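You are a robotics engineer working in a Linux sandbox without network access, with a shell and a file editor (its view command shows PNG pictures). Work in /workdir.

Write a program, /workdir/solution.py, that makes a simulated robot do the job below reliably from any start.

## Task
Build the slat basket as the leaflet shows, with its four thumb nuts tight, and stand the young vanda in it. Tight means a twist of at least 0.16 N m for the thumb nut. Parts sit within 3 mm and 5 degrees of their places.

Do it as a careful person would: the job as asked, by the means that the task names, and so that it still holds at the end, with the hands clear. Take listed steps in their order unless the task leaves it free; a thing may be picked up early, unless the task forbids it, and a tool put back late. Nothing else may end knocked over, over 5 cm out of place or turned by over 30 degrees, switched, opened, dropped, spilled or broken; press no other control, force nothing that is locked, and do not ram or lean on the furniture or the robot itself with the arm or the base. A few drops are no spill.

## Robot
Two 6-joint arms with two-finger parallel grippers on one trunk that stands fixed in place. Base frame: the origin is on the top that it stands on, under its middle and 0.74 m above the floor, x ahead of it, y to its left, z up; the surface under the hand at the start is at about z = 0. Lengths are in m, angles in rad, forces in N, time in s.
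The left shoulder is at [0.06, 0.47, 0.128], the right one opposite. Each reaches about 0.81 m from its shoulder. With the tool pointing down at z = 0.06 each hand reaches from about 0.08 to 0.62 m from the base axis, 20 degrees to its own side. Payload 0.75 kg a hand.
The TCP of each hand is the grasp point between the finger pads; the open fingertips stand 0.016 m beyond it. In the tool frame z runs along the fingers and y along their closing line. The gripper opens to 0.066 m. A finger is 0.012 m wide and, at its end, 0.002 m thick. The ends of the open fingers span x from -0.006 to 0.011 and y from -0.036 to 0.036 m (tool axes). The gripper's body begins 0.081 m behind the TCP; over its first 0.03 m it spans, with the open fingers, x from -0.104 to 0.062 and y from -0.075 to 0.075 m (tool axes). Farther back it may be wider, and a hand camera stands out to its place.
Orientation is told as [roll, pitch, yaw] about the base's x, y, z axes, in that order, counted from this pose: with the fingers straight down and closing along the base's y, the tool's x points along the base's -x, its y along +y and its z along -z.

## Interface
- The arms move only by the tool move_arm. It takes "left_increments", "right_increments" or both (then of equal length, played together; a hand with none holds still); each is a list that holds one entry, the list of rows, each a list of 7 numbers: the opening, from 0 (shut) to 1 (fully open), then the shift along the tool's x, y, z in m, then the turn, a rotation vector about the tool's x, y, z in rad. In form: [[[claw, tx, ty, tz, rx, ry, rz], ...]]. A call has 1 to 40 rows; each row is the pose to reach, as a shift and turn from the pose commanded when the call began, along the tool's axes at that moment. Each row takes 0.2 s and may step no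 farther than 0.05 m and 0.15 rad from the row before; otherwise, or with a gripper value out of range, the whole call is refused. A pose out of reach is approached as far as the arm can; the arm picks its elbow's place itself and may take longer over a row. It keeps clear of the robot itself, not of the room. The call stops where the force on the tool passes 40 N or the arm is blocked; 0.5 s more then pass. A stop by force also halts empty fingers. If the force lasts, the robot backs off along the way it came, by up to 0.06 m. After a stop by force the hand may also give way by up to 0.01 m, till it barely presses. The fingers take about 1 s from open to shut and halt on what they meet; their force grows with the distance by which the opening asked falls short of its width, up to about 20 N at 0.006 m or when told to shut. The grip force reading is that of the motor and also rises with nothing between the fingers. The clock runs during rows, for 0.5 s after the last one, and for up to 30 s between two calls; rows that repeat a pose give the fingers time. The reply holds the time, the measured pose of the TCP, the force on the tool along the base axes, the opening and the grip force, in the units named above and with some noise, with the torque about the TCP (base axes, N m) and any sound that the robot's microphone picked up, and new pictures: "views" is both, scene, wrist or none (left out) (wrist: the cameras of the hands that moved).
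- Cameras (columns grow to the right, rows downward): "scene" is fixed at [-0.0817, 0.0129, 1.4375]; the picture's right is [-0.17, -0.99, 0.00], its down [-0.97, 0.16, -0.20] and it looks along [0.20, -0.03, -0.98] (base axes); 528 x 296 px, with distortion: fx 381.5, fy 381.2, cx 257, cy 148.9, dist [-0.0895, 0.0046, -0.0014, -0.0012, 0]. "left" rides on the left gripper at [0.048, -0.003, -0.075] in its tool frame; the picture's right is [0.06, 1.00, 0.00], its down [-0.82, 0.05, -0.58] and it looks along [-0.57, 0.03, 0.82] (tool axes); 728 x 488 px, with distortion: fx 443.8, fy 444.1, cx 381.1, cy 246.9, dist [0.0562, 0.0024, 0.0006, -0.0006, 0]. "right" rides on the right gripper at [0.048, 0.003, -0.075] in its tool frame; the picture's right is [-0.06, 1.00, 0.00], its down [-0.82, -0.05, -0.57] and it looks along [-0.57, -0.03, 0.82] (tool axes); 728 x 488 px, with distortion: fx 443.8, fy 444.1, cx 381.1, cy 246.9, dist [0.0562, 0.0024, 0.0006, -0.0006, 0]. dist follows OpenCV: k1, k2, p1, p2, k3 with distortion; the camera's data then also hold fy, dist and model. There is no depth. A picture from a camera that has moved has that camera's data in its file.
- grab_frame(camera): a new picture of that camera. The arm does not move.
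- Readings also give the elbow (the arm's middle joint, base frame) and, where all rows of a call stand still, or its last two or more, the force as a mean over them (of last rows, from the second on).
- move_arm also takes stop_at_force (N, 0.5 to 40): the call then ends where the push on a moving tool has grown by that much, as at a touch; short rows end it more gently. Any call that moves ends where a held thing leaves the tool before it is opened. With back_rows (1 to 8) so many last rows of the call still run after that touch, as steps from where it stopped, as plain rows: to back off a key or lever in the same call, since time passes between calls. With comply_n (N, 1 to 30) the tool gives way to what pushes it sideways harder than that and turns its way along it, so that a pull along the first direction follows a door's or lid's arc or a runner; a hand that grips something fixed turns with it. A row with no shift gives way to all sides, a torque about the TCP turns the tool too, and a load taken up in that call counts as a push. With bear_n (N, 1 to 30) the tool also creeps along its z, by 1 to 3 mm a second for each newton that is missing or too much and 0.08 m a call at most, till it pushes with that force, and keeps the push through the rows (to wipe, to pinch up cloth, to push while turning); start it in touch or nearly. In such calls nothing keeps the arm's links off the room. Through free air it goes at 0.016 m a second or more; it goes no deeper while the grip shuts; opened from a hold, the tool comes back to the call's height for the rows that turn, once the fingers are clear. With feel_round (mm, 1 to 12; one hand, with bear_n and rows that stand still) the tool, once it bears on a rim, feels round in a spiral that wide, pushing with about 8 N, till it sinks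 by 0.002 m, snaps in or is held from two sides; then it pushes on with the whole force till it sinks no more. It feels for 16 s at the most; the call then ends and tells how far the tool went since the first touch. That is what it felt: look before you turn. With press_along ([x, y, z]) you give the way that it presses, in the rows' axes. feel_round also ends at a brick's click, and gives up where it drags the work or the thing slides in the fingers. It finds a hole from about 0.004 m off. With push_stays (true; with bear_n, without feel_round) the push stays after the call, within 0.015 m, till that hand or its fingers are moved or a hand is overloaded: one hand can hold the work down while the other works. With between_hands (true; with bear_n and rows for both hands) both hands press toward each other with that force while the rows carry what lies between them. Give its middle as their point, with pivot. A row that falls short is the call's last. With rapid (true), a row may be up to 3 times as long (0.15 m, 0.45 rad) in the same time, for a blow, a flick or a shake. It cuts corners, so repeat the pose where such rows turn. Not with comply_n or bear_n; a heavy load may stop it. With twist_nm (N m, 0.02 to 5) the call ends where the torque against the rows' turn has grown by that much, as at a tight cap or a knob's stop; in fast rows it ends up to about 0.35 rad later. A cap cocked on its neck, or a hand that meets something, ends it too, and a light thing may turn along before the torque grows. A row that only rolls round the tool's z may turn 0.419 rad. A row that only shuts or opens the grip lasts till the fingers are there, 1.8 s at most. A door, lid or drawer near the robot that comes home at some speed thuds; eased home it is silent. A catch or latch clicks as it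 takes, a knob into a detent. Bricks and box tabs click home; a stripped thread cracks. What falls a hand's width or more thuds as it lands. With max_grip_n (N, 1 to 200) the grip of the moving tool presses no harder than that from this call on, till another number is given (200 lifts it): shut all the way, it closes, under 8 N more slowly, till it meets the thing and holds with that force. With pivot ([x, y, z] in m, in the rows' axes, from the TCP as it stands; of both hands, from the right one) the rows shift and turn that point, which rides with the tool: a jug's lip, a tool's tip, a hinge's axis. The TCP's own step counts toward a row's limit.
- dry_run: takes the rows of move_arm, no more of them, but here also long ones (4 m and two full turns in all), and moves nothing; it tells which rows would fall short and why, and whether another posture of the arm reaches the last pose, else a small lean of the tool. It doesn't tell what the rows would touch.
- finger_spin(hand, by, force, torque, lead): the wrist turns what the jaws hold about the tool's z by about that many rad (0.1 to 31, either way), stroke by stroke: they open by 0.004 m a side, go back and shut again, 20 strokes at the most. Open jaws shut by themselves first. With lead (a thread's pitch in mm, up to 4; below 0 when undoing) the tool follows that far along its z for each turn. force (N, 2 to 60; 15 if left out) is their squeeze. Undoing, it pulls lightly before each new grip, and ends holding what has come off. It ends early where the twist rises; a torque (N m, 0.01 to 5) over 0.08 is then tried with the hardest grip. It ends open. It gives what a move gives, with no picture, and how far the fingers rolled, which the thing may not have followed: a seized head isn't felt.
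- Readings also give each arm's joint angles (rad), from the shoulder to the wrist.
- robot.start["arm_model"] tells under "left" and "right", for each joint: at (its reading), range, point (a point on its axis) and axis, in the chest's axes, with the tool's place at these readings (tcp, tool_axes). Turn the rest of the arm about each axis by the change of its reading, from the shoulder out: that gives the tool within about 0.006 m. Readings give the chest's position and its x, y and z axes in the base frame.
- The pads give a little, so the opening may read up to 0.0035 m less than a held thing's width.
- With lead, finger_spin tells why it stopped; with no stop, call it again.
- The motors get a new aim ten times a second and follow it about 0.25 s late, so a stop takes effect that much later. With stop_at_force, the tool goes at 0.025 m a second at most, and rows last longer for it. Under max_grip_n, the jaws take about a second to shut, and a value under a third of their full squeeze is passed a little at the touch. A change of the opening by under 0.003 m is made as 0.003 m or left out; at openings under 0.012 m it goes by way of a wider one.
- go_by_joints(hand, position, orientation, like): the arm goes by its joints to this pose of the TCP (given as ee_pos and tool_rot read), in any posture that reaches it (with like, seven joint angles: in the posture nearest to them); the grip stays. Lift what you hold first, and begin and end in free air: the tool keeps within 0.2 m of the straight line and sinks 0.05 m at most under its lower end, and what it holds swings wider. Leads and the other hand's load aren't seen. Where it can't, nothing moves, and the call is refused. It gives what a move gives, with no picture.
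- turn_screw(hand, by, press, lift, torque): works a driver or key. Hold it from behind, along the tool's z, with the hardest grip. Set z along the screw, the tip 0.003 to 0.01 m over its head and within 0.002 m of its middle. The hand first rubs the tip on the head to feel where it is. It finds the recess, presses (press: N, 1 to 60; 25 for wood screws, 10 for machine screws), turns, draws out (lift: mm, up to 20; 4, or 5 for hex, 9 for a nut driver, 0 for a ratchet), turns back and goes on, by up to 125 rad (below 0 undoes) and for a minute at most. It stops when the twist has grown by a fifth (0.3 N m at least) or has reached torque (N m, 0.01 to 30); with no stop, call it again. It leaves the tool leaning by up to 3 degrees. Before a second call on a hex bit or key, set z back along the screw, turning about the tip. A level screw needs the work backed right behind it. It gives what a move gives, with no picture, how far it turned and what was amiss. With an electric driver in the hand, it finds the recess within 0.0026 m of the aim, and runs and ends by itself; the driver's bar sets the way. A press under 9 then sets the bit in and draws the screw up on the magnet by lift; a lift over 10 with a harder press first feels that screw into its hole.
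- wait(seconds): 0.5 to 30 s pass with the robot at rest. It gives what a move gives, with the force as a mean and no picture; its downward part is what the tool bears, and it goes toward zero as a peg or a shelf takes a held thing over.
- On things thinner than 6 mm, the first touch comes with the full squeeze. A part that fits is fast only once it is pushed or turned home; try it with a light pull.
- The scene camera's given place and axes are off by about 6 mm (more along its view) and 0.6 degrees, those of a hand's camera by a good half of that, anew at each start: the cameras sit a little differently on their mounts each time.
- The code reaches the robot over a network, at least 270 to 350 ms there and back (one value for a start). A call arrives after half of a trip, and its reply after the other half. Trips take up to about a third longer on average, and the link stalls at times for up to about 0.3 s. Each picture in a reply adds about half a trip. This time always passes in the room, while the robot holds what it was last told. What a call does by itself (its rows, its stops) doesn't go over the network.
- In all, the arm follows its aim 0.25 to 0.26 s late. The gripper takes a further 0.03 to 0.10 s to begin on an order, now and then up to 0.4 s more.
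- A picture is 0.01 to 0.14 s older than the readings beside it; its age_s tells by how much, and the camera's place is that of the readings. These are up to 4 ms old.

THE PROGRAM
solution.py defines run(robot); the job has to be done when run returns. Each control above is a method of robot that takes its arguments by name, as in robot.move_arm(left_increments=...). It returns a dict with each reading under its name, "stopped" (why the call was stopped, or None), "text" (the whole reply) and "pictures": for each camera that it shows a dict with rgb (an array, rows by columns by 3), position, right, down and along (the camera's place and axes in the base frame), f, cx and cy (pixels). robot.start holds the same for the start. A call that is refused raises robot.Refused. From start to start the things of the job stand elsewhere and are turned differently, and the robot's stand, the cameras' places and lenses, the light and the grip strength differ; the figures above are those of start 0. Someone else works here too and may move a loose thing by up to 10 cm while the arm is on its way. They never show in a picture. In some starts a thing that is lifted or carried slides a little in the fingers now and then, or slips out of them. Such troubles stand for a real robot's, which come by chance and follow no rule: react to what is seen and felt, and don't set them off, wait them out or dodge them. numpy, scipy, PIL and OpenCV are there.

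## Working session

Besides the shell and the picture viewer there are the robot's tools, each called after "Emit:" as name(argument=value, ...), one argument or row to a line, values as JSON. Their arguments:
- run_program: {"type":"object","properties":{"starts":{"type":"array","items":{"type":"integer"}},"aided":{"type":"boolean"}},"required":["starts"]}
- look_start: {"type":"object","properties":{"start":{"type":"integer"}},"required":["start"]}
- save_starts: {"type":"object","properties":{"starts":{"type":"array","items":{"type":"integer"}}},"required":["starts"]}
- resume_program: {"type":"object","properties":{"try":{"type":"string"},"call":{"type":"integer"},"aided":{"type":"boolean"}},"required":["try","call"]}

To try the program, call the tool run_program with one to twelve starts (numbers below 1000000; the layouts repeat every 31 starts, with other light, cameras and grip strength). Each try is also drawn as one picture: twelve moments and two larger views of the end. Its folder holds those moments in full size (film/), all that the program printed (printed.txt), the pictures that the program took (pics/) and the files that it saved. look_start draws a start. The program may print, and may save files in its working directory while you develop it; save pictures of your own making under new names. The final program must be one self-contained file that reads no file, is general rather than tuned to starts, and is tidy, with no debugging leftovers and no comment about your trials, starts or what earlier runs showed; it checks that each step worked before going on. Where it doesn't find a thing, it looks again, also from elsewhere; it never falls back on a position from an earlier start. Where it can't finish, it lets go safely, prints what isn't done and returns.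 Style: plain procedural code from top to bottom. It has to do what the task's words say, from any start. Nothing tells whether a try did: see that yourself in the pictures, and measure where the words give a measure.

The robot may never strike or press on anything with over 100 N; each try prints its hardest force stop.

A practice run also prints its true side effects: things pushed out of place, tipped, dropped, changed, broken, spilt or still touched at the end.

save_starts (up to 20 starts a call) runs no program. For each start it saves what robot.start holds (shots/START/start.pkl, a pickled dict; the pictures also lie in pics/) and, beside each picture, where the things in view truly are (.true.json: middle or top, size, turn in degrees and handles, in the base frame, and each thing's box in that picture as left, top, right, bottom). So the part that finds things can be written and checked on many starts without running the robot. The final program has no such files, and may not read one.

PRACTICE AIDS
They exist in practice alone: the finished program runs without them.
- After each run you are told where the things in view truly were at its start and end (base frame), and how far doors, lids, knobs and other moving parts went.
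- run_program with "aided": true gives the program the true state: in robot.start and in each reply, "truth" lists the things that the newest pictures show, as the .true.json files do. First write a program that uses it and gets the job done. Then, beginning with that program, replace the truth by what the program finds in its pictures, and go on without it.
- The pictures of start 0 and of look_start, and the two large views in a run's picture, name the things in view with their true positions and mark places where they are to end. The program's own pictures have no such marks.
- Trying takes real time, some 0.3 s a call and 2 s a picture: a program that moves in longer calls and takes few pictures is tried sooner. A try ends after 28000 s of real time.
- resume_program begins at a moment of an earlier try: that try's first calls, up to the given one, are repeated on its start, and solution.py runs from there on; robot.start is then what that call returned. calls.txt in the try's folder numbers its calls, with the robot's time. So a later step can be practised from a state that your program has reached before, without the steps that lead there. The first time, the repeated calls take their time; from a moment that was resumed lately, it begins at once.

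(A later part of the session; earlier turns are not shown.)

```bash
cd /workdir; cat dev/m_find.py
```

```text
from m_move import *

# ---------------------------------------------------------------- finding loose things by their holes

TABLE_CORNER, TABLE_CELLS = np.array([-.12, -.68]), (840, 1360)    # a top view with 1 mm cells


def top_pixels(view, camera, z):
    rows, columns = TABLE_CELLS
    x, y = np.meshgrid(np.arange(3.5, rows, 8), np.arange(3.5, columns, 8), indexing='ij')
    points = np.dstack([x / 1000 + TABLE_CORNER[0], y / 1000 + TABLE_CORNER[1], np.full(x.shape, z)])
    seen = carry(inverse(camera), points)
    pixels = np.where((seen[..., 2:] > .3 * norm(seen)[..., None]) & (norm(seen)[..., None] < 2 * camera[2, 3]), project(view, seen), -1e4)
    return cv2.resize(pixels.astype(np.float32), (columns, rows))


def table_grey(job, views):
    x, y = np.mgrid[.05:.46:.008, -.45:.45:.008]
    colours = []
    for view in views:
        pixels = project(view, carry(inverse(camera_of(job, view)), np.dstack([x, y, 0 * x])))
        colours.append(sample(view.rgb, pixels)[in_sight(view, pixels)])
    return np.median(np.vstack(colours), 0)


def table_cells(job):
    x, y = np.mgrid[-.08:.7:.03, -.63:.64:.03]
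    cells = np.c_[x.ravel(), y.ravel(), np.full(x.size, .01)]
    inner = carry(inverse(job.room), cells)
    reach = np.min([norm(cells[:, :2] - at[:2]) for at in SHOULDER.values()], 0)
    balls = np.vstack([FIXTURES, job.leaflet_balls])
    free = (norm(cells[:, None] - balls[:, :3]) > balls[:, 3] + .02).all(1) & ((inner[:, 0] < job.leaflet[0]) | (np.abs(inner[:, 1] - job.leaflet[1]) > LEAFLET_HALF_WIDTH))
    return cells[free & (reach < .66) & (np.abs(inner[:, 1]) < ROOM_HALF_WIDTH - .05) & (inner[:, 0] < .28) & (np.abs(inner[:, :2]).max(1) > .08)]


def holes_in(view, camera):
    """Pixels of spots that are darker than all round them and about as large as the parts' holes."""
    pixels = top_pixels(view, camera, .01)
    free = cv2.erode(cv2.remap((~view.masked).astype(np.uint8), pixels, None, cv2.INTER_NEAREST), np.ones((11, 11), np.uint8))
    x, y, w, h = cv2.boundingRect(free)
    if min(w, h) < 20:
        return np.zeros((0, 2))
    pixels, free = pixels[y:y + h, x:x + w], free[y:y + h, x:x + w]
    light = cv2.GaussianBlur(np.log(sample(view.rgb[..., 0].astype(np.float32), pixels) + 12), (0, 0), 1)
    around = [np.roll(light, (round(5 * np.cos(a)), round(5 * np.sin(a))), (0, 1)) for a in np.arange(12) * np.pi / 6]
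    depth = cv2.GaussianBlur((np.min(around, 0) + np.mean(around, 0)) / 2 - light, (0, 0), 1)
    rows, columns = np.nonzero((depth == cv2.dilate(depth, np.ones((9, 9), np.uint8))) & (depth > .09) & (np.min(around, 0) - light > .07) & (free > 0))
    found = []
    for k in np.argsort(-depth[rows, columns])[:40]:
        window = np.s_[max(rows[k] - 3, 0):rows[k] + 4, max(columns[k] - 3, 0):columns[k] + 4]
        weight = np.maximum(depth[window] - .3 * depth[rows[k], columns[k]], 0)
        found.append((pixels[window] * weight[..., None]).sum((0, 1)) / weight.sum())
    return np.reshape(found, (-1, 2))


def colour_kind(job, view, T, points):
    """What the colour at these points of a body is like: pale wood or brass, dark wood, or no colour at all."""
    pixels = project(view, carry(T, points))
    pixels = pixels[in_sight(view, pixels, 1)]
    if len(pixels) < 4:
        return None
    red, green, blue = np.median(sample(view.rgb, pixels), 0) / job.grey[view.side] + .02
    if red - blue < .17 * red:
        return 'plain'
    return 'pale' if green - blue > .4 * (red - blue) else 'dark'


BAR_MIDDLE = np.c_[np.r_[-.07, -.068, np.linspace(-.052, -.032, 8), np.linspace(.032, .052, 8), .068, .07], np.zeros(20)]
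NUT_FACE = .007 * np.c_[np.cos(np.arange(12) * np.pi / 6), np.sin(np.arange(12) * np.pi / 6)]
FACES = {'pale': (BAR_MIDDLE, SLAT_TALL, ('pale',)), 'dark': (BAR_MIDDLE, SLAT_TALL, ('dark',)),
         'strap': (BAR_MIDDLE, STRAP_TALL, ('plain',)), 'nut': (NUT_FACE, NUT_TALL, ('plain', 'pale'))}


def looks_like(job, view, T, kind):
    points, z, colours = FACES[kind]
    return colour_kind(job, view, T, np.c_[points, np.full(len(points), z)]) in colours


def bar_from_hole(view, camera, hole, z):
    """The pose of the bar with this hole at one end whose long edges show best."""
    spot = on_plane(camera, pixel_rays(view, hole), z)
    poses = flat_pose(spot[0], spot[1], np.radians(np.arange(0, 360, 1.))) @ shift(x=PITCH)
    along = np.linspace(-.072, .072, 30)
    lines = [np.c_[along, np.full(30, sign * y), np.full(30, z)] for sign in (-1, 1) for y in (.006, .01)]
    lines += [np.c_[np.full(30, x), along / 14, np.full(30, z)] for x in (-.073, -.078)]
    pixels = project(view, carry(inverse(camera) @ poses, np.vstack(lines)))
    colour, seen = sample(view.lab, pixels).reshape(360, 3, 2, 30, 3), in_sight(view, pixels).reshape(360, 3, 2, 30).all(2)
    contrast = np.sqrt(norm(colour[:, :, 0] - colour[:, :, 1])) * seen
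    inner = np.sqrt(norm(colour[:, 0, 0] - colour[:, 1, 0])) * seen[:, 0] * seen[:, 1]
    score = ((contrast.sum(2) / (seen.sum(2) + 3)) @ [1, 1, .5] - inner.sum(1) / (seen[:, 0].sum(1) + 3)) * (seen[:, :2].sum((1, 2)) > 14)
    return poses[np.argmax(score)]


def body_spread(*sizes):
    return np.diag(sizes) ** 2.


def convincing(job, view, fit, kind):
    share, support = {'nut': (.6, .85), 'strap': (.3, .6)}.get(kind, (.22, .68))
    return bool(fit) and fit.support > support and fit.count > share * len(SHAPES[kind][0]) and looks_like(job, view, fit.T, kind)


def candidates(job, view, holes):
    """Slats, straps and nuts that fit the picture round these holes, best first."""
    camera, found = camera_of(job, view), []
    for hole in holes:
        spot = on_plane(camera, pixel_rays(view, hole), NUT_TALL)
        colour = colour_kind(job, view, inverse(camera), spot + np.c_[.8 * NUT_FACE, np.zeros(12)])
        for kind in [kind for kind, face in FACES.items() if colour in face[2]]:
            T = flat_pose(spot[0], spot[1], 0) if kind == 'nut' else bar_from_hole(view, camera, hole, FACES[kind][1])
            fit = fit_edges(view, SHAPES[kind], inverse(camera) @ T, body_spread(.002, .002, .002, .01, .01, .03), reach=5)
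            if convincing(job, view, fit, kind) and abs((camera @ fit.T)[2, 3]) < .008:
                found.append((kind, fit))
    kept = []
    for kind, fit in sorted(found, key=lambda item: -item[1].support * item[1].count):
        if not any(overlap(camera @ fit.T, kind, camera @ other.T, sort) for sort, other in kept):
            kept.append((kind, fit))
    return kept


def spine(T, kind):
    return carry(T, np.c_[np.linspace(-.065, .065, 14) * (kind != 'nut'), np.zeros((14, 2))])[:, :2]


def overlap(A, kind, B, sort):
    return norm(spine(A, kind)[:, None] - spine(B, sort)).min() < .013


def best_matches(image, pattern, count=4):
    """The poses at which a pattern, a function of the distances along and across, best matches a top view with 3 mm cells."""
    grid, yaws = np.dstack([*np.mgrid[-38:39, -38:39] * .003, np.zeros((77, 77))]), np.radians(np.arange(-90, 90, 4))
    kernels = [pattern(*np.abs(np.moveaxis(carry(turn(2, -yaw), grid), -1, 0))[:2]) for yaw in yaws]
    scores, poses = np.array([cv2.filter2D(np.float32(image), -1, np.float32(kernel)) for kernel in kernels]), []
    for _ in range(count):
        k, row, column = np.unravel_index(np.argmax(scores), scores.shape)
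        poses.append(flat_pose(*(TABLE_CORNER + np.array([row, column]) * .003 + .001), yaws[k]))
        scores[np.abs(wrap(yaws - yaws[k], np.pi)) < .3, max(row - 8, 0):row + 9, max(column - 8, 0):column + 9] = -1e9
    return poses


def base_pattern(x, y):
    wood = ((x < .075) & (np.abs(y - PITCH) < .009)) | ((x < .037) & (y < .075))
    return np.where(wood, 1 + 2. * (x > .04), -.8 * ((x < .088) & (y < .088)))


def base_guesses(job, view):
    """The likeliest poses of the bare base, by matching its outline in a top view of the picture."""
    pixels = top_pixels(view, camera_of(job, view), .02)[1::3, 1::3]
    red, green, blue = np.moveaxis(sample(view.rgb, pixels) / job.grey[view.side], -1, 0)
    wooden = np.clip((red - blue) / (red + .02) / .15 - 1.3, -1, 1)
    return best_matches(np.where(green - blue > .35 * (red - blue), wooden, -1) * in_sight(view, pixels), base_pattern)


def search_fit(view, shape, start, spread, tries, enough=.85, screens=(), favour=0.):
    """The best of several fits begun at poses scattered round start; the one begun at start itself is favoured."""
    best, score, scatter = None, 0., np.random.default_rng(0).multivariate_normal(np.zeros(6), spread, tries)
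    for k in range(tries):
        fit = fit_edges(view, shape, start @ twist_pose(scatter[k] * (k > 0)), spread, screens, 16)
        fit = fit and fit_edges(view, shape, fit.T, spread, screens, 6)
        if fit and fit.support > score:
            best, score = fit, fit.support + favour * (k == 0)
        if best and best.support > enough:
            break
    return best


def find_base(job, view):
    for T in base_guesses(job, view)[:2]:
        fit = search_fit(view, BASE, inverse(camera_of(job, view)) @ T, body_spread(.004, .004, .012, .04, .04, .04), 25)
        if fit and fit.count > 300 and fit.support > .75:
            return fit
    return None


def facing_like(job, view, thing, fit):
    """The fit, turned about the vertical as far as the thing's symmetry allows, to match the thing's known yaw."""
    angle = yaw_of(pose_of(job, thing)) - yaw_of(camera_of(job, view) @ fit.T)
    spin = turn(2, angle if thing.kind == 'nut' else angle - wrap(angle, np.pi))
    A = adjoint(inverse(spin))
    return Record(**{**vars(fit), 'T': fit.T @ spin, 'offset': A @ fit.offset, 'cover': A @ fit.cover @ A.T})


def inside_basket(job, T):
    return np.abs((inverse(pose_of(job, job.base)) @ T)[:2, 3]).max() < .072


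def basket_shape(job):
    """The base with what has been put on it; these parts have some play and count less."""
    return joined([BASE] + [moved_shape(SHAPES[kind], seat, 2) for kind, seat in job.placed if kind != 'vanda'])


def note_things(job, view):
    """Enters the loose parts that the picture shows, and counts against those that it should show and doesn't."""
    (camera, motion), sightings, absent = camera_motion(job, view), [], []
    eye, screens = camera[:3, 3], [(basket_shape(job)[1], inverse(camera) @ pose_of(job, job.base))]
    for thing in loose_parts(job):
        T, _, _, spread = expected(job, camera, motion, thing)
        line = np.c_[spine(pose_of(job, thing), thing.kind), np.full(14, .01)]
        shown = in_sight(view, project(view, carry(inverse(camera), line)), 12) & (norm(line - eye) < 1.8 * eye[2])
        shown[shown] = ~blocked_sight(job, eye, line[shown], [thing])
        if shown.mean() > .4:
            fit = fit_edges(view, SHAPES[thing.kind], T, 4 * spread + body_spread(.001, .001, .0005, .005, .005, .01), screens, reach=7)
            if convincing(job, view, fit, thing.kind) and (thing.kind == 'nut' or fit.matched[np.abs(fit.points[:, 0]) > .056].sum() > 14):
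                sightings.append((thing, fit))
            elif shown.all():
                absent.append(thing)
    holes = holes_in(view, camera)
    spots = on_plane(camera, pixel_rays(view, holes), .012)
    known = np.vstack([np.full((1, 2), 9.)] + [spine(camera @ fit.T, thing.kind) for thing, fit in sightings])
    fresh = (norm(spots[:, None, :2] - known).min(1) > .014) & ~blocked_sight(job, eye, spots, loose_parts(job))
    for kind, fit in candidates(job, view, holes[fresh]):
        T = camera @ fit.T
        if not inside_basket(job, T) and not any(overlap(T, kind, camera @ other.T, thing.kind) for thing, other in sightings):
            same = [thing for thing in job.things if thing.kind == kind and norm((pose_of(job, thing) - T)[:2, 3]) < .016]
            thing = same[0] if same else add_thing(job, kind, T)
            sightings.append((thing, facing_like(job, view, thing, fit)))
    learn(job, view, sightings)
    found = [thing for thing, _ in sightings]
    for thing in loose_parts(job):
        if not among(thing, found):
            thing.missed += among(thing, absent)
            covered = any(overlap(pose_of(job, thing), thing.kind, pose_of(job, other), other.kind) for other in found if other.kind != 'nut')
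            if thing.missed > (thing.seen > 1) or covered:
                log('forget', thing.kind, thing.name, thing.seen, covered, pose_of(job, thing)[:2, 3] * 1000)  #D
                drop_thing(job, thing)
    return found


def loose_parts(job):
    return [thing for thing in job.things if thing.kind in FACES and not thing.stray]


def find_leaflet(job, view):
    """The middle of the leaflet's lower edge, counted from the base: there the table gives way to a bright sheet."""
    x, y = np.mgrid[.1:.36:.003, -.39:.39:.003]
    light = np.log(sample(view.lab[..., 0], project(view, carry(inverse(view.camera) @ job.room, np.dstack([x, y, 0 * x])))) + 5)
    rise = np.clip(np.roll(light, -2, 0) - np.roll(light, 2, 0), 0, .15)[2:-25].astype(np.float32)
    aside = np.abs(np.arange(-85, 86)[None] * .003)
    score = cv2.filter2D(rise, -1, np.where(aside < LEAFLET_HALF_WIDTH, 1, -1).astype(np.float32))
    row, column = np.unravel_index(np.argmax(score * (np.abs(y[0]) < .13)), score.shape)
    return np.array([x[row + 2, 0], y[0, column]])


# ---------------------------------------------------------------- finding the vanda by its green

def green_of(job, view):
    red, green, blue = np.moveaxis(cv2.GaussianBlur(view.rgb / job.grey[view.side], (0, 0), 1), -1, 0)
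    return cv2.GaussianBlur(np.clip((green - np.maximum(red, blue)) / (green + .06) / .08 - 1.5, -1, 1).astype(np.float32), (0, 0), 2.8)


def green_votes(job, views, points):
    """For each point, how green the pictures are there, summed over those that show it."""
    votes = np.zeros(points.shape[:-1])
    for view in views:
        if not hasattr(view, 'green'):
            view.green = green_of(job, view)
        seen = carry(inverse(camera_of(job, view)), points)
        pixels = project(view, seen)
        votes += sample(view.green, pixels) * (in_sight(view, pixels) & (seen[..., 2] > .05))
    return votes


def fit_vanda(job, views, start, reach=.005, tilting=False):
    """Slides and turns the vanda from start till its stem and its leaves' ribs lie on green; gives the pose and how green they are."""
    fits = []
    for T in both_ways(start):
        for spread in np.geomspace(reach, .0003, 9 + 9 * tilting):
            x, y, swing, spin, a, b = job.dice.normal(0, spread, (6, 160)) * (np.arange(160) > 0)
            middle, tilt = shift(*carry(T, STEM)[-1]), shift(z=.028) @ turn(0, 8 * a * tilting) @ turn(1, 8 * b * tilting) @ shift(z=-.028)
            poses = middle @ flat_pose(x, y, 8 * swing) @ inverse(middle) @ T @ turn(2, 15 * spin) @ tilt
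            score = green_votes(job, views, carry(poses, VANDA)).mean(1)
            T = poses[np.argmax(score)]
        fits.append((T, score.max()))
    return max(fits, key=lambda fit: fit[1])


def find_vanda(job, views):
    """The pose of the vanda on the table, from its stem if it stands and from its leaves if it lies; None if the pictures don't agree on one."""
    x, y = np.mgrid[-.1:.7:.005, -.66:.66:.005]
    low, yaws = green_votes(job, views, np.dstack([x, y, .02 + 0 * x])), np.radians(np.arange(0, 360, 4))
    stem = np.mean([green_votes(job, views, np.dstack([x, y, z + 0 * x])) for z in np.linspace(.062, .13, 6)], 0)
    foot, crown = np.argmax(stem - .3 * np.maximum(low, 0)), np.argmax(cv2.GaussianBlur(np.maximum(low, 0), (0, 0), 4))
    standing = flat_pose(x.flat[foot], y.flat[foot], yaws)
    lying = (flat_pose(x.flat[crown], y.flat[crown], yaws)[:, None] @ shift(x=-.15, z=.0316) @ turn(1, 1.71) @ turn(2, yaws[:45:4])).reshape(-1, 4, 4)
    starts = [poses[np.argmax(green_votes(job, views, carry(poses, VANDA)).sum(1))] for poses in (standing, lying)]
    T, green = max([fit_vanda(job, views, start, reach) for start, reach in zip(starts, (.005, .02))], key=lambda fit: fit[1])
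    return T if green > .6 else None


# ---------------------------------------------------------------- finding a part that has fallen on its side or on another

HALF_SECTION = {'pale': (.008, .007), 'dark': (.008, .007), 'strap': (.008, .00125), 'nut': (.0105, .006)}    # half width, half height


def odd_cells(job, views):
    """A top view of how much the pictures differ from the bare table, where nothing known stands."""
    odd, count = 0, 0
    for view in views:
        pixels = top_pixels(view, camera_of(job, view), .008)[1::3, 1::3]
        rgb, seen = sample(view.rgb, pixels), in_sight(view, pixels)
        odd, count = odd + seen * np.clip(norm(np.log((rgb + 12.) / (cv2.medianBlur(rgb, 21) + 12.))) / .2 - .5, 0, 1), count + seen
    free, balls, cells = np.zeros(odd.shape, np.uint8), room_balls(job), table_cells(job)
    for value, discs in ((1, np.c_[cells, np.full(len(cells), .04)]), (0, balls[balls[:, 2] < .04])):
        for x, y, _, radius in (discs - [*TABLE_CORNER, 0, -.003]) / .003:
            cv2.circle(free, (round(y), round(x)), round(radius), value, -1)
    return free * odd / (count + .3)


def fit_stray(job, view, kind, starts, spread, tries):
    """The best fit of a part in any posture near these poses; None unless it is convincing."""
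    back, middle = inverse(camera_of(job, view)), np.c_[.6 * FACES[kind][0], np.full(len(FACES[kind][0]), HALF_SECTION[kind][1])]
    screens = [(basket_shape(job)[1], back @ pose_of(job, job.base))]
    fits = filter(None, [search_fit(view, SHAPES[kind], back @ T, spread, tries, screens=screens) for T in starts])
    fits = [fit for fit in fits if fit.count > .2 * len(SHAPES[kind][0]) and colour_kind(job, view, fit.T, middle) in FACES[kind][2]]
    fit = max(fits, key=lambda fit: fit.support, default=None)
    log('   stray fit', *(fit and (fit.count, fit.support, (inverse(back) @ fit.T)[:3, 3] * 1000, (inverse(back) @ fit.T)[:3, 2] * 100) or ()))  #D
    return fit if fit and fit.support > (.8 if kind == 'nut' else .62) else None


def meet_stray(job, views, kind):
    """Enters a part that these pictures show lying on its side or propped on another."""
    wide, tall = HALF_SECTION[kind]
    length, found = .01 if kind == 'nut' else .075, []
    lies = np.array([shift(z=wide) @ turn(0, -np.pi / 2 - .11 * (kind == 'strap')) @ shift(z=-tall), shift(z=.007)])
    for guess in best_matches(odd_cells(job, views), lambda x, y: 1.3 * ((x < length) & (y < .007)) - .3 * ((x < length + .012) & (y < .024))):
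        line = np.c_[spine(guess, kind), np.full(14, .008)]
        seen = [carry(inverse(camera_of(job, view)), line) for view in views]
        shown = [in_sight(view, project(view, points)).mean() - norm(points).mean() for view, points in zip(views, seen)]
        for view in [views[k] for k in np.argsort(shown)[-2:]]:
            fit = fit_stray(job, view, kind, (both_ways(guess)[:, None] @ lies).reshape(-1, 4, 4), body_spread(.004, .003, .003, .08, .05, .05), 6)
            found += [(fit.support, camera_of(job, view) @ fit.T)] if fit else []
    found = [(support, T) for support, T in found if not any(thing.kind == kind and norm((pose_of(job, thing) - T)[:3, 3]) < .012 for thing in job.things)]
    if found:
        add_thing(job, kind, max(found, key=lambda item: item[0])[1], stray=True)
```

```bash
cd /workdir; cat dev/m_nut.py
```

```text
from m_rods import *

# ---------------------------------------------------------------- bringing the basket within reach of upright hands

STACK_TOP = 7 * SLAT_TALL - .0005
NUT_SEATS = [shift(x, y, STACK_TOP + STRAP_TALL) for x, y in CORNERS[::-1]]


def handy_shift(job):
    """The short slide of the basket that best lets an upright hand reach each rod."""
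    x, y = (a.ravel() for a in np.mgrid[-.04:.041:.005, -.04:.041:.005])
    slides = shift(x, y)[np.hypot(x, y) < .042]
    bases = slides @ pose_of(job, job.base)
    tools = bases[:, None, None] @ shift(z=.026) @ np.array([both_ways(seat) for seat in NUT_SEATS]) @ grips_for('nut')[0]
    room = np.max([joint_room(joints_for(job, side, tools)).max(2) for side in SIDES], 0).min(1)
    others, own = room_balls(job, [job.base]), BALLS['base'][::2]
    gap = np.array([(norm(carry(T, own[:, :3])[:, None] - others[:, :3]) - others[:, 3]).min() for T in bases])
    length = norm(slides[:, :2, 3])
    return slides[np.argmax(np.where((gap > .016) | (length < .001), np.minimum(room, .22) - 2 * length - .03 * (length > .001), -9))]


def slide_basket(job):
    """Draws the basket along by one of its top slats, if a rod is out of reach."""
    slide, (grips, extra), plans = handy_shift(job), grips_for('pale'), []
    log('slide', slide[:2, 3] * 1000)  #D
    if norm(slide[:2, 3]) < .001:
        return True
    for arm in job.arms.values():
        for way in np.vstack([both_ways(seat) for _, seat in job.placed[-2:]]):
            poses = pose_of(job, job.base) @ way @ grips
            cost = strain(job, arm, poses, (0, HOVER), .029) + strain(job, arm, slide @ poses, (0, HOVER), .029, [job.base]) + extra
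            plans.append((cost.min(), arm, way @ grips[np.argmin(cost)]))
    cost, arm, grip = min(plans, key=lambda plan: plan[0])
    if not np.isfinite(cost) or not check_basket(job, arm):
        return False
    if not travel(job, arm, joints_for(job, arm.side, shift(z=HOVER) @ pose_of(job, job.base) @ grip), opening=.029):
        return False
    if lower_to(job, arm, pose_of(job, job.base) @ grip):
        set_opening(job, arm, 0.)
        before = tool_pose(job, arm)
        if arm.width > .012:
            straight(job, arm, slide @ before, .004, free=False)
            put_thing(job, job.base, shift(*(tool_pose(job, arm) - before)[:2, 3]) @ pose_of(job, job.base), .002)
    set_opening(job, arm, OPENING['pale'])
    straight(job, arm, shift(z=HOVER) @ tool_pose(job, arm), .02)
    return check_basket(job, arm)


# ---------------------------------------------------------------- holding the basket still with the other hand

PRESS_SPOTS = np.array([(x, y, STACK_TOP - SLAT_TALL) for x in (-PITCH, PITCH) for y in (-.025, 0, .025)]
                       + [(x, y, STACK_TOP + STRAP_TALL) for x in (-.041, .041) for y in (-PITCH, PITCH)])
SHUT_TIP = np.array([[x, y, FINGERTIP] for x in (-.0014, .0085) for y in (-.002, .002)])
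STIFFNESS = np.array([180, 180, 180, 40, 40, 10])


def plan_press(job, arm, turner, seat):
    """A pose in the base's frame with the shut fingertips on the basket, far from the nut and clear of the hand that turns it."""
    count, base = 8000, pose_of(job, job.base)
    spots = np.vstack([PRESS_SPOTS] + [place[:3, 3] + [0, 0, NUT_TALL] for kind, place in job.placed if kind == 'nut'])
    lever = norm(spots[:, :2] - seat[:2, 3])
    spot = job.dice.choice(np.flatnonzero(lever > .085), count)
    poses = hand_pose(0., 0., 0., *job.dice.uniform([-np.pi, -1, -.9], [np.pi, 1, .9], (count, 3)).T)
    tips = carry(poses, SHUT_TIP)
    poses[:, :3, 3] = spots[spot] - tips[np.arange(count), tips[..., 2].argmin(1)]
    swept = np.vstack([arm_balls(job, Record(side=turner.side, q=turner.q + [0, 0, 0, 0, 0, roll])) for roll in (-STROKE, 0, STROKE)])
    cost = strain(job, arm, base @ poses, (.006, .03), 0., more_balls=swept) + 2 * np.arccos(-poses[:, 2, 2]) - 10 * lever[spot]
    able = np.isfinite(cost)
    if not able.any():
        return None
    gap = clearance(job, arm.side, joints_for(job, arm.side, base @ poses[able]), hand_solids(0.), swept)
    cost[able] += 100 * np.maximum(.035 - gap, 0)
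    k = np.argmin(cost)  #D
    log('press plan', arm.side, cost[k], able.sum(), 'spot', spots[spot[k]] * 1000, 'axis', poses[k, :3, 2], 'gap', gap[np.argmin(cost[able])] * 1000)  #D
    return poses[np.argmin(cost)]


def press_basket(job, arm, spot, force):
    """Sets the shut fingertips on the basket and bears straight down."""
    T = pose_of(job, job.base) @ spot
    if not travel(job, arm, joints_for(job, arm.side, shift(z=.03) @ T), opening=.0001) or not lower_to(job, arm, shift(z=-.001) @ T):
        return False
    tip = shift(z=FINGERTIP)
    lever = np.array([(forward(arm.side, arm.q + d) @ tip - forward(arm.side, arm.q) @ tip)[2, 3] for d in np.eye(6) * 1e-4]) * 1e4
    before, f0, c0 = arm.q, arm.force, arm.command  #D
    nudge(job, arm, -force * lever / STIFFNESS, 4)
    log('pressed', 'lever', lever * 1000, 'cmd', (arm.command - c0) * 1000, 'got', (arm.q - before) * 1000, 'F', f0, arm.force, 'tip', (forward(arm.side, arm.q) @ tip - forward(arm.side, before) @ tip)[:3, 3] * 1000)  #D
    return True


# ---------------------------------------------------------------- screwing a nut on

NUT_OPEN, NUT_SHUT = .029, .013
TIGHT_TWIST = .19      # the least 0.16 N m and a margin
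TWIST_PER_RAD = .35    # how fast the twist grows once the nut bears on the strap


def roll(job, arm, q6, views='none'):
    """Works the fingers, then turns the last joint alone to q6."""
    change = q6 - arm.command[5]
    commands = [arm.command + [0, 0, 0, 0, 0, change * share] for share in np.linspace(0, 1, int(abs(change) / .416) + 2)]
    return not play_rows(job, arm, commands, views=views)


def three_strokes(job, arm):
    """Shuts and turns, opens and turns back, and ends shut at the end of the third stroke."""
    forth = 2 * STROKE * np.array([0, .25, .5, .75, 1, 1])
    turned, arm.opening = np.tile(np.r_[forth, forth[-1] - forth], 3)[:-7], NUT_SHUT
    return not play_rows(job, arm, [arm.command + [0, 0, 0, 0, 0, angle] for angle in turned], 3 * (6 * [NUT_SHUT] + 6 * [NUT_OPEN]), views='none')


def twist_felt(arm):
    """The twist on the last joint, from the motor's torque and from how far the joint lags."""
    return (arm.moment[2] + .9 * STIFFNESS[5] * (arm.command[5] - arm.q[5])) / 2


def centre_on_nut(job, arm, slack):
    """Trims the wrist and the shoulder till the nut in the latest picture is between the open fingers; gives its place, None if it isn't seen."""
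    for _ in range(6):
        mount, tool = camera_mount(arm.side, job.mean[ARM_SLOT[arm.side]]), tool_pose(job, arm)
        start = inverse(tool @ mount) @ shift(*carry(tool, NUT_IN_HAND[None])[0])
        fit = search_fit(arm.view, NUT, start, body_spread(.003, .003, .003, .004, .004, .004), 14, .8)
        if not fit or fit.support < .6:
            picture('nonut', arm.view.rgb)  #D
            log('NO NUT', fit and fit.support)  #D
            return None
        miss = (mount @ fit.T)[:3, 3] - NUT_IN_HAND
        log('  centre', miss * 1000, fit.support, 'nut', (inverse(pose_of(job, job.base)) @ tool @ mount @ fit.T)[:3, 3] * 1000)  #D
        off = np.abs(miss - [0, 0, .0006]) / [slack, .003, .0018]
        joints = [3, 4] * int(off[:2].max() > 1) + [1] * int(off[2] > 1)
        if joints:
            J = np.array([carry(inverse(forward(arm.side, arm.q)) @ forward(arm.side, arm.q + d), NUT_IN_HAND[None])[0] - NUT_IN_HAND for d in np.eye(6) * 1e-4]) * 1e4
            change = np.zeros(6)
            change[joints] = np.linalg.lstsq(J[joints].T, miss * np.where(off > 1, .7, .2), rcond=None)[0]
            nudge(job, arm, change)
        if off.max() < 1.7:
            break
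        take_picture(job, arm)
    return (tool @ mount @ fit.T)[:3, 3]


def felt_stroke(job, arm, end, friction, most):
    """One stroke, in ever shorter steps as the twist grows; gives the twists felt and whether three steps in a row met the full twist."""
    arm.opening, felt = NUT_SHUT, []
    while arm.command[5] < end - .03:
        step = STROKE if most < .055 else max(.07, (TIGHT_TWIST - .04 - most) / TWIST_PER_RAD)
        if not roll(job, arm, min(arm.command[5] + step, end)) or arm.width < NUT_SHUT + .005:
            log('OFF NUT', arm.width * 1000)  #D
            break
        felt.append(twist_felt(arm) - friction)
        most = max(most, felt[-1])
        if len(felt) > 2 and min(felt[-3:]) > TIGHT_TWIST - .035 and np.mean(felt[-3:]) > TIGHT_TWIST:
            return felt, True
    return felt, False


def run_down(job, arm, middle, seat, trail):
    """Spins the nut down and tight, noting its places in trail. Where the fingers slip round it first, two slips at the full twist will do."""
    frictions, most, slips = [.06], 0., 0
    for _ in range(36):
        arm.opening = NUT_OPEN
        place = centre_on_nut(job, arm, .002 if len(frictions) < 9 else .0013) if roll(job, arm, middle - STROKE, 'wrist') else None
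        if place is None:
            return False
        trail.append(place)
        if len(frictions) < 9 and place[2] > seat[2, 3] + .0012 and frictions[-1] < np.median(frictions) + .08:
            three_strokes(job, arm)
            frictions.append(twist_felt(arm))
            log('strokes', frictions[-1] * 100, 'w', arm.width * 1000, 'F', other_arm(job, arm).force)  #D
            continue
        frictions += [np.median(frictions)] * (9 - len(frictions))
        felt, tight = felt_stroke(job, arm, middle + STROKE, np.median(frictions), most)
        log('stroke', tight, np.median(frictions) * 100, np.array(felt) * 100, 'w', arm.width * 1000, 'F', other_arm(job, arm).force)  #D
        most = max(felt, default=0.)
        slips += sum(twist > TIGHT_TWIST - .025 for twist in felt) > 1
        if tight or slips > 1:
            return True
    return False


def follow_basket(job, before, after):
    """Moves the basket's known pose as two of its points have moved."""
    (x0, y0, _), (x1, y1, _) = before[1] - before[0], after[1] - after[0]
    move = shift(*np.mean(after, 0)[:2]) @ turn(2, np.arctan2(y1, x1) - np.arctan2(y0, x0)) @ shift(*-np.mean(before, 0)[:2])
    log('basket followed', (move @ pose_of(job, job.base) - pose_of(job, job.base))[:2, 3] * 1000, np.degrees(yaw_of(move)))  #D
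    put_thing(job, job.base, move @ pose_of(job, job.base), .002)


def tighten(job, arm, seat, force):
    """Turns the nut between the fingers tight while the other hand holds the basket; both hands then rise."""
    holder, middle, tight, trail = other_arm(job, arm), arm.q[5], False, []
    for _ in range(4):
        spot = plan_press(job, holder, arm, seat)
        pressing = spot is not None and press_basket(job, holder, spot, force)
        if pressing:
            tip = tool_pose(job, holder) @ [0, 0, FINGERTIP, 1]
            tight = run_down(job, arm, middle, seat, trail)
            arm.opening = NUT_OPEN
            roll(job, arm, middle)
            if trail:
                follow_basket(job, [tip[:3], trail[0]], [(tool_pose(job, holder) @ [0, 0, FINGERTIP, 1])[:3], trail[-1]])
        if tool_pose(job, holder)[2, 3] < ABOVE_ALL:
            relax(job, holder)
            straight(job, holder, shift(z=.04) @ tool_pose(job, holder), .008, free=False)
        if pressing:
            break
    set_opening(job, arm, NUT_OPEN)
    straight(job, arm, shift(z=.03) @ tool_pose(job, arm))
    base_may_have_moved(job, .002)
    return tight


def set_nut(job, plan):
    """Screws the held nut on, and goes back to it as long as it is on its rod and not tight."""
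    arm, seat = plan.arm, plan.seat
    if not engage(job, arm, seat, .007):
        return False
    relax(job, arm)
    job.last_place['nut'], arm.load = tool_pose(job, arm)[:2, 3], None
    for force in (10., 12., 14.):
        tight = tighten(job, arm, seat, force)
        T = find_on_rods(job, arm, 'nut', seat)
        log('NUT', tight, T is not None and (T - seat)[:3, 3] * 1000)  #D
        if tight and (T is None or on_seat('nut', T, seat)):
            return True
        if T is None:
            return False
        grip = pose_of(job, job.base) @ shift(z=max(T[2, 3] - seat[2, 3], .002)) @ seat @ plan.grip
        if not travel(job, arm, joints_for(job, arm.side, shift(z=.024) @ grip), opening=NUT_OPEN + .004) or not lower_to(job, arm, grip):
            break
    job.stuck = True
    return False


# ---------------------------------------------------------------- standing the vanda in the basket

def stand_vanda(job, arm, seat):
    """Stands the held vanda on the basket's floor and measures it there; gives its entry and the grip that it was let go with."""
    lower_to(job, arm, shift(z=-.001) @ pose_of(job, job.base) @ seat @ inverse(arm.load.pose))
    q = arm.q
    let_go(job, arm)
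    vanda = add_thing(job, 'vanda', pose_of(job, job.base) @ seat, stray=True)
    T = gauge_vanda(job, pose_of(job, vanda))
    if T is None:
        drop_thing(job, vanda)
        return None, None
    put_thing(job, vanda, T)
    return vanda, inverse(T) @ true_pose(job, arm.side, q)


def set_vanda(job, plan):
    """Lowers the held vanda between the hoops, and takes it up again as it was let go till it stands in the middle."""
    arm = plan.arm
    T = pose_of(job, job.base) @ plan.seat @ inverse(arm.load.pose)
    if not travel(job, arm, joints_for(job, arm.side, shift(z=.095) @ T)) or not straight(job, arm, shift(z=HOVER) @ T):
        return False
    while still_held(job, arm):
        seat = min(both_ways(plan.seat), key=lambda way: abs(yaw_of(inverse(pose_of(job, job.base) @ way) @ tool_pose(job, arm) @ arm.load.pose)))
        vanda, grip = stand_vanda(job, arm, seat)
        if vanda is None:
            break
        miss = inverse(pose_of(job, job.base) @ seat) @ pose_of(job, vanda)
        log('VANDA', miss[:2, 3] * 1000, np.degrees(wrap(yaw_of(miss), np.pi)))  #D
        job.vanda_tries += 1
        if miss[2, 2] < .99:
            break
        if norm(miss[:2, 3]) < .0014 + .0003 * job.vanda_tries and abs(wrap(yaw_of(miss), np.pi)) < .04 + .005 * job.vanda_tries:
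            drop_thing(job, vanda)
            return True
        if job.vanda_tries > 5 or not take(job, Record(arm=arm, thing=vanda, end=np.eye(4), grip=grip, rest=np.eye(4))):
            break
    return False
```

```bash
cd /workdir; cat dev/m_rods.py dev/m_est.py dev/m_shape.py
```

```text
from m_part import *

# ---------------------------------------------------------------- threading a part onto the rods

def holes_of(kind):
    return HOLES[:1] * 0 if kind == 'nut' else HOLES


def shoulder_lever(job, arm):
    return norm((tool_pose(job, arm) @ arm.load.pose)[:2, 3] - SHOULDER[arm.side][:2])


def seat_joints(job, arm, seat, z):
    return joints_for(job, arm.side, shift(z=z - seat[2, 3]) @ pose_of(job, job.base) @ seat @ inverse(arm.load.pose))


def aim_errors(job, arm, seat, q):
    """How the holes miss the rods and how the part is tilted, once the shoulder alone has lowered it to their tips."""
    for _ in range(2):
        T = true_pose(job, arm.side, q) @ arm.load.pose
        q = q + [0, (T[2, 3] - ROD_TOP) / shoulder_lever(job, arm), 0, 0, 0, 0]
    T, holes = true_pose(job, arm.side, q) @ arm.load.pose, holes_of(arm.load.kind)
    return (carry(T, holes) - carry(pose_of(job, job.base) @ seat, holes))[:, :2].ravel(), T[:2, 2]


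def aim(job, arm, seat, tolerance):
    """Trims the joints till the holes are over the rods, with the wrist alone where that tilts the part little."""
    for _ in range(9):
        miss, tilt = aim_errors(job, arm, seat, arm.q)
        log('  aim', miss * 1000, np.degrees(tilt))  #D
        if norm(miss.reshape(-1, 2)).max() < tolerance and norm(tilt) < .03:
            return True
        slopes = [np.concatenate(aim_errors(job, arm, seat, arm.q + d)) - np.r_[miss, tilt] for d in np.eye(6) * 1e-4]
        scale = np.r_[np.full(len(miss), .0002), .012, .012]
        J, error = np.transpose(slopes) * 1e4 / scale[:, None], np.r_[miss, tilt] / scale
        for joints in ([3, 4, 5], [0, 2, 3, 4, 5]):
            change, A = np.zeros(6), J[:, joints]
            change[joints] = -np.linalg.solve(A.T @ A + np.eye(len(joints)) / .04 ** 2, A.T @ error)
            if norm(error + J @ change) < 2:
                break
        change[np.abs(change) < .0008] = 0
        lift = (tool_pose(job, arm) - true_pose(job, arm.side, arm.q + change))[2, 3]
        change[1] = -lift / shoulder_lever(job, arm) * (lift > .002)
        before = arm.q  #D
        if not nudge(job, arm, change):
            return False
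        log('    change', change * 1000, 'got', (arm.q - before) * 1000)  #D
    return False


def load_height(job, arm):
    """The height of the held part's underside at its higher hole."""
    return carry(tool_pose(job, arm) @ arm.load.pose, holes_of(arm.load.kind))[:, 2].max()


def basket_in_place(job, arm):
    """Measures the basket past the held part, in the hand's latest picture; false if it isn't there."""
    held = inverse(camera_mount(arm.side, job.mean[ARM_SLOT[arm.side]])) @ arm.load.pose
    support = locate_basket(job, arm.view, [(SHAPES[arm.load.kind][1] + [0, 0, 0, .003, .003, .003], held)], .005)
    return support is None or support > .45


def hover_over(job, arm, seat):
    """Brings the held part level over the rods and measures it and the basket there."""
    for _ in range(3):
        q = seat_joints(job, arm, seat, ROD_TOP)
        q[1] -= .014 / norm(forward(arm.side, q)[:2, 3] - SHOULDER[arm.side][:2])
        if joint_room(q) < 0 or not travel(job, arm, q, True) or not check_load(job, arm):
            return False
        if norm((tool_pose(job, arm) @ arm.load.pose)[:2, 2]) < .1:
            return basket_in_place(job, arm)
    return False


def sink_to(job, arm, z):
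    """Lowers the held part by the shoulder alone, making up once or twice for what friction holds back."""
    for _ in range(3):
        gap = (tool_pose(job, arm) @ arm.load.pose)[2, 3] - z
        if gap > .002:
            before = arm.q[1]  #D
            nudge(job, arm, np.array([0, min(gap, .06 if _ == 0 else .004) / shoulder_lever(job, arm), 0, 0, 0, 0]), int(gap / .004) + 1)
            log('  sink', gap * 1000, 'got', (arm.q[1] - before) * shoulder_lever(job, arm) * 1000, 'lead', (arm.command - arm.q) * 1000, arm.force)  #D
    take_picture(job, arm)


def engage(job, arm, seat, depth):
    """Lowers the held part that far over the rods' tips, and tries again if it stands on them or has missed them."""
    for _ in range(4):
        job.base_known = False
        if not hover_over(job, arm, seat):
            return False
        aim(job, arm, seat, .0006)
        sink_to(job, arm, ROD_TOP - depth)
        base_may_have_moved(job, .0007)
        held = check_load(job, arm) and basket_in_place(job, arm)
        held and log('engage', (load_height(job, arm) - ROD_TOP) * 1000, aim_errors(job, arm, seat, arm.q)[0] * 1000, arm.force)  #D
        if held and load_height(job, arm) < ROD_TOP - .003 and np.abs(aim_errors(job, arm, seat, arm.q)[0]).max() < .0045:
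            return True
        straight(job, arm, shift(z=.025) @ tool_pose(job, arm))
        if not arm.load:
            break
    return False


def thread_on(job, arm, seat, drop):
    """Lowers the held slat or strap down the rods to its seat and lets go."""
    if not engage(job, arm, seat, .009):
        return False
    for _ in range(2):
        z = (tool_pose(job, arm) @ arm.load.pose)[2, 3]
        if z > seat[2, 3] + drop + .002:
            follow(job, arm, [seat_joints(job, arm, seat, z) for z in np.linspace(z, seat[2, 3] + drop, 6)[1:]], .007, free=False)
    log('seated', (load_height(job, arm) - seat[2, 3] - drop) * 1000, (tool_pose(job, arm) @ arm.load.pose - pose_of(job, job.base) @ seat)[:2, 3] * 1000, arm.force)  #D
    let_go(job, arm, ROD_TOP + .025 - seat[2, 3] + .03 * (arm.load.kind == 'strap'))
    base_may_have_moved(job, .002)
    return True


def find_on_rods(job, arm, kind, seat):
    """The pose, in the base's frame, in which new pictures show the part on or over its seat; None if they don't."""
    poses, rise = [], ROD_TOP - seat[2, 3]
    spread = body_spread(.0005, .0005, .003, .003, .003, .003) if kind == 'nut' else body_spread(.001, .001, .002, .01, .02, .01)
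    while len(poses) < 3 and check_basket(job, arm, carry(seat, SHAPES[kind][0][::2 if kind == 'nut' else 8, :3]), poses):
        poses.append(tool_pose(job, arm))
        T = inverse(camera_of(job, arm.view)) @ pose_of(job, job.base)
        lifts = [(0, 0)] + [(a, b) for a in np.linspace(0, rise, 4) for b in np.linspace(0, rise, 4) if len(poses) > 1 and abs(a - b) < .06 * (kind != 'nut') + .001]
        starts = [T @ seat @ shift(z=(a + b) / 2) @ turn(1, np.arctan2(a - b, 2 * PITCH)) for a, b in lifts]
        fits = [fit_edges(arm.view, SHAPES[kind], start, spread, [(basket_shape(job)[1], T)], reach=10) for start in starts]
        fit = max(filter(None, fits), key=lambda fit: fit.support + .1 * (fit is fits[0]), default=None)
        log('verify', *(fit and (fit.count, fit.support, pose_twist(inverse(T @ seat) @ fit.T) * 1000) or ()), 'base', job.mean[job.base.slot] * 1000)  #D
        fit and picture('verify', overlay(arm.view, fit))  #D
        if fit and fit.support > .7 and (kind != 'strap' or looks_like(job, arm.view, fit.T, kind)) and (len(poses) > 1 or on_seat(kind, inverse(T) @ fit.T, seat)):
            return inverse(T) @ fit.T
    return None


def on_seat(kind, T, seat):
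    return T is not None and (carry(T, holes_of(kind))[:, 2] - seat[2, 3]).max() < .0028


def set_bar(job, plan):
    """Threads the held slat or strap on; one that is left hanging on the rods is entered as a stray."""
    kind = plan.arm.load.kind
    if not thread_on(job, plan.arm, plan.seat, plan.drop):
        return False
    T = find_on_rods(job, plan.arm, kind, plan.seat)
    if T is not None and not on_seat(kind, T, plan.seat):
        add_thing(job, kind, pose_of(job, job.base) @ T, stray=True)
    return on_seat(kind, T, plan.seat)
from m_shape import *

# ---------------------------------------------------------------- what is known: the arms' errors and the things' places
# One Gaussian holds, for each arm, six joint offsets, four flex gains and the camera's mount, then x, y and yaw of each thing.

ARM_SPREAD = np.array([.02, .02, .02, .03, .04, .04] + [.02, .02, .05, .05] + [.002, .002, .004, .005, .005, .005])
ARM_SLOT = {'left': slice(0, 16), 'right': slice(16, 32)}
SLOTS = 48
PICTURE_SPREAD = np.diag(np.array([.0003] * 3 + [.0012] * 3) ** 2)
FIT_SPREAD = np.diag(np.array([.00015] * 3 + [.01, .003, .001]) ** 2)


def new_belief():
    return np.zeros(32 + 3 * SLOTS), np.diag(np.r_[ARM_SPREAD, ARM_SPREAD, np.ones(3 * SLOTS)] ** 2)


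def gravity_loads(side, q):
    """Rough gravity torques on the second to the fifth joint."""
    shoulder, elbow, wrist, tcp = arm_frames(side, q)
    masses = [elbow[..., :3, 3], wrist[..., :3, 3], (wrist[..., :3, 3] + tcp[..., :3, 3]) / 2]
    joints = [(shoulder, 1, masses), (elbow, 1, masses[1:]), (elbow @ shift(z=FOREARM), 2, masses[2:]), (wrist, 1, masses[2:])]
    return np.stack([sum((np.cross(m - T[..., :3, 3], [0, 0, -1]) * T[..., :3, axis]).sum(-1) for m in loads) / len(loads) for T, axis, loads in joints], -1)


def joint_errors(side, q, errors):
    flex = gravity_loads(side, q) * errors[..., 6:10]
    return errors[..., :6] + np.concatenate([0 * flex[..., :1], flex, 0 * flex[..., :1]], -1)


def true_pose(job, side, q):
    return forward(side, q + joint_errors(side, q, job.mean[ARM_SLOT[side]]))


def joints_for(job, side, T):
    """The joint readings at which the TCP truly has the pose T."""
    q = solve_joints(side, T)
    return q - joint_errors(side, q, job.mean[ARM_SLOT[side]])


def camera_mount(side, errors):
    return MOUNT[side] @ twist_pose(errors[10:])


def camera_pose(view, errors):
    return forward(view.side, view.q + joint_errors(view.side, view.q, errors)) @ camera_mount(view.side, errors)


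def camera_of(job, view):
    return view.camera if view.side == 'scene' else camera_pose(view, job.mean[ARM_SLOT[view.side]])


def adjoint(T):
    A = np.zeros((6, 6))
    A[:3, :3] = A[3:, 3:] = T[:3, :3]
    A[:3, 3:] = np.cross(T[:3, 3], T[:3, :3].T).T
    return A


def camera_motion(job, view):
    """The camera's pose and its twist, in its own frame, for a change of each entry of the belief."""
    errors = job.mean[ARM_SLOT[view.side]]
    camera = camera_pose(view, errors)
    J = np.zeros((6, len(job.mean)))
    J[:, ARM_SLOT[view.side]] = np.array([pose_twist(inverse(camera) @ camera_pose(view, errors + d)) for d in np.eye(16) * 1e-6]).T * 1e6
    return camera, J


def pose_of(job, thing):
    return flat_pose(*job.mean[thing.slot]) @ thing.lie


def put_thing(job, thing, T, spread=.02):
    """Forgets where the thing was and takes it to be near T; only a stray keeps the height and the tilt of T."""
    job.mean[thing.slot] = T[0, 3], T[1, 3], yaw_of(T)
    job.cover[thing.slot, :] = job.cover[:, thing.slot] = 0
    job.cover[thing.slot, thing.slot] = np.diag([spread, spread, 10 * spread]) ** 2
    thing.lie = inverse(flat_pose(*job.mean[thing.slot])) @ T if thing.stray else np.eye(4)


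def add_thing(job, kind, T, stray=False):
    taken = [thing.slot.start for thing in job.things]
    first = next(k for k in range(32, len(job.mean), 3) if k not in taken)
    job.things.append(Record(kind=kind, slot=slice(first, first + 3), stray=stray, seen=0, missed=0, tries=0))
    job.things[-1].name, job.names = job.names, job.names + 1  #D
    put_thing(job, job.things[-1], T)
    return job.things[-1]


def among(thing, things):
    return any(thing is other for other in things)


def drop_thing(job, thing):
    job.last_place[thing.kind] = pose_of(job, thing)[:2, 3]
    job.things = [other for other in job.things if other is not thing]


def expected(job, camera, motion, thing):
    """The thing's pose in the camera's frame, how it depends on the belief and on the picture's own error, and its covariance."""
    B = pose_of(job, thing)
    T = inverse(camera) @ B
    A = adjoint(inverse(T))
    J = -A @ motion
    J[:2, thing.slot.start:thing.slot.start + 2] = B[:2, :2].T
    J[5, thing.slot.start + 2] = 1
    return T, J, A, J @ job.cover @ J.T + A @ PICTURE_SPREAD @ A.T + FIT_SPREAD


def absorb(job, J, miss, noise):
    PJ = job.cover @ J.T
    gain = np.linalg.solve(J @ PJ + noise, PJ.T).T
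    job.mean += gain @ miss
    job.cover -= gain @ PJ.T
    job.cover = (job.cover + job.cover.T) / 2


def surprise(fit, T, spread):
    miss = fit.offset - pose_twist(inverse(fit.T) @ T)
    return miss, miss @ np.linalg.solve(spread + fit.cover, miss)


def learn(job, view, sightings):
    """Updates the belief from the things fitted in one picture; a thing far from where it was expected has been moved."""
    camera, motion = camera_motion(job, view)
    rows = []
    for thing, fit in sightings:
        for _ in range(2):
            T, J, A, spread = expected(job, camera, motion, thing)
            miss, size = surprise(fit, T, spread)
            if size < 30:
                rows.append((J, miss, A, fit.cover + FIT_SPREAD))
                break
            put_thing(job, thing, camera @ fit.T)
        thing.seen, thing.missed = thing.seen + 1, 0
    if rows:
        J, miss, A, noise = zip(*rows)
        absorb(job, np.vstack(J), np.concatenate(miss), block_diag(*noise) + np.vstack(A) @ PICTURE_SPREAD @ np.vstack(A).T)


def learn_mount(job, view):
    """The fingers' outline tells how the camera sits on the hand."""
    slot = np.arange(len(job.mean))[ARM_SLOT[view.side]][10:]
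    mount = MOUNT[view.side] @ twist_pose(job.mean[slot])
    A = adjoint(mount)
    bare = Record(**{**vars(view), 'masked': np.zeros_like(view.masked)})
    fit = fit_edges(bare, finger_shape(view.width), inverse(mount), A @ np.diag(ARM_SPREAD[10:] ** 2) @ A.T, reach=36)
    if fit and fit.support > .8:
        J = np.zeros((6, len(job.mean)))
        J[:, slot] = -A
        absorb(job, J, surprise(fit, inverse(mount), np.eye(6))[0], 2 * fit.cover + np.diag([.0003] * 3 + [.006] * 3) ** 2)
        return True
    return False


def hand_view(job, reply, side):
    view = plain_view(reply['pictures'][side])
    view.side, view.q, view.width = side, solve_joints(side, read_pose(reply, side)), reply[side + '_grip_width']
    hide_fingers(job, view)
    return view


def hide_fingers(job, view):
    view.masked = finger_mask(view, camera_mount(view.side, job.mean[ARM_SLOT[view.side]]), view.width)


def scene_view(picture):
    view = plain_view(picture)
    view.side, view.camera = 'scene', given_camera(picture)
    return view
from m_edge import *

# ---------------------------------------------------------------- the kit

PITCH = .06            # half the distance between two rods
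SLAT_TALL, STRAP_TALL, NUT_TALL, ROD_TOP, FLOOR_TOP = .014, .0025, .012, .111, .028
HOOP = np.array([[-28, 0, 2.5], [-18.2, 0, 50], [-11.5, 0, 57.5], [11.5, 0, 57.5], [18.2, 0, 50], [28, 0, 2.5]]) / 1000
CORNERS = np.array([[-1, -1], [-1, 1], [1, -1], [1, 1]]) * PITCH

SLAT = (joined([box_shape((0, 0, .0073), (.075, .008, .0067))]
               + [ring_shape((x, 0, z), r, 16) for x in (-PITCH, PITCH) for z, r in ((.0127, .003), (SLAT_TALL, .0043))])[0],
        np.array([[0, 0, .0066, .075, .008, .0062]]))
STRAP = joined([box_shape((0, 0, .0015), (.075, .008, .001))] + [ring_shape((x, 0, .0024), .0032, 16) for x in (-PITCH, PITCH)]
               + [rod_shape(HOOP[k], HOOP[k + 1], .0018) for k in (0, 2, 4)] + [(np.zeros((0, 13)), np.array([[0, 0, .056, .017, .0018, .003]]))])
NUT = (joined([ring_shape((0, 0, NUT_TALL), .0113, 48), ring_shape((0, 0, NUT_TALL), .0025, 16)])[0], np.array([[0, 0, .0058, .0085, .0085, .0058]]))
BASE = joined([box_shape((0, y, .0073), (.07475, .00787, .0065)) for y in (-PITCH, PITCH)]
              + [box_shape((x, 0, .021), (.00787, .07475, .0064)) for x in (-.029, 0, .029)]
              + [part for x, y in CORNERS for part in (rod_shape((x, y, .016), (x, y, .095), .00218), rod_shape((x, y, .097), (x, y, .11), .00236),
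                                                       ring_shape((x, y, ROD_TOP), .00145, 8))])
LEAVES = np.array([[78, 5, 139, 108, 149], [-70, -9, 147, 115, 156], [62, -5, 154, 122, 159], [-54, 1, 163, 128, 168],     # tip, then the
                   [45, 4, 168, 135, 170], [-36, 0, 181, 142, 180], [27, 2, 187, 148, 184], [-19, 1, 196, 152, 189]]) / 1000  # heights of foot and bend
STEM = np.linspace([0, 0, .06], [0, 0, .11], 20)
VANDA = np.vstack([STEM] + [(1 - t) ** 2 * np.array([0, 0, foot]) + 2 * t * (1 - t) * np.array([.4 * x, .4 * y, bend]) + t * t * np.array([x, y, z])
                            for x, y, z, foot, bend in LEAVES for t in np.linspace(.35, .95, 7)])
VANDA_BOXES = np.array([[0, 0, .025, .028, .028, .028], [0, 0, .09, .008, .008, .04], [0, 0, .16, .07, .016, .035]])
SHAPES = {'pale': SLAT, 'dark': SLAT, 'strap': STRAP, 'nut': NUT, 'base': BASE}

# ---------------------------------------------------------------- the hand as its camera sees it

MOUNT = {'left': twist_pose([.04784, -.00279, -.07441, -.4904, -.462, 1.4594]),
         'right': twist_pose([.04786, .00298, -.07361, -.4693, -.4985, 1.5744])}
FINGER_OUTLINE = {-1: np.array([[17.46, 22.26, -30], [8.65, -.03, 16.75], [-1.38, -.35, 15.81], [-18.28, 4.42, -30]]) / 1000,
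                  1: np.array([[17.16, 23.29, -30], [8.41, .46, 17.13], [-1.47, 0, 15.84], [-18.48, 4.83, -30]]) / 1000}
KNUCKLE = np.array([[30.5, 3, -50], [30.5, 32, -50], [-25, 32, -50], [-25, 5, -50]]) / 1000


def on_finger(points, sign, width):
    return (points + [0, width / 2, 0]) * [1, sign, 1]


def finger_shape(width):
    rows = []
    for sign, outline in FINGER_OUTLINE.items():
        points = on_finger(outline, sign, width)
        rows += [line_rows(a + .08 * (b - a), b - .08 * (b - a), step=.001) for a, b in zip(points, points[1:])]
    return np.vstack(rows), np.zeros((0, 6))


def finger_mask(view, mount, width):
    mask = np.zeros(view.masked.shape, np.uint8)
    for sign, outline in FINGER_OUTLINE.items():
        wedge = np.vstack([outline, outline[[0, 3]] + .4 * (outline[[0, 3]] - outline[[1, 2]])])
        for corners in (wedge, KNUCKLE):
            points = np.vstack([np.linspace(a, b, 8) for a, b in zip(corners, np.roll(corners, 1, 0))])
            pixels = project(view, carry(inverse(mount), on_finger(points, sign, width)))
            cv2.fillConvexPoly(mask, cv2.convexHull(pixels.round().astype(np.int32)), 1)
    return cv2.dilate(mask, np.ones((9, 9), np.uint8)) > 0
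```

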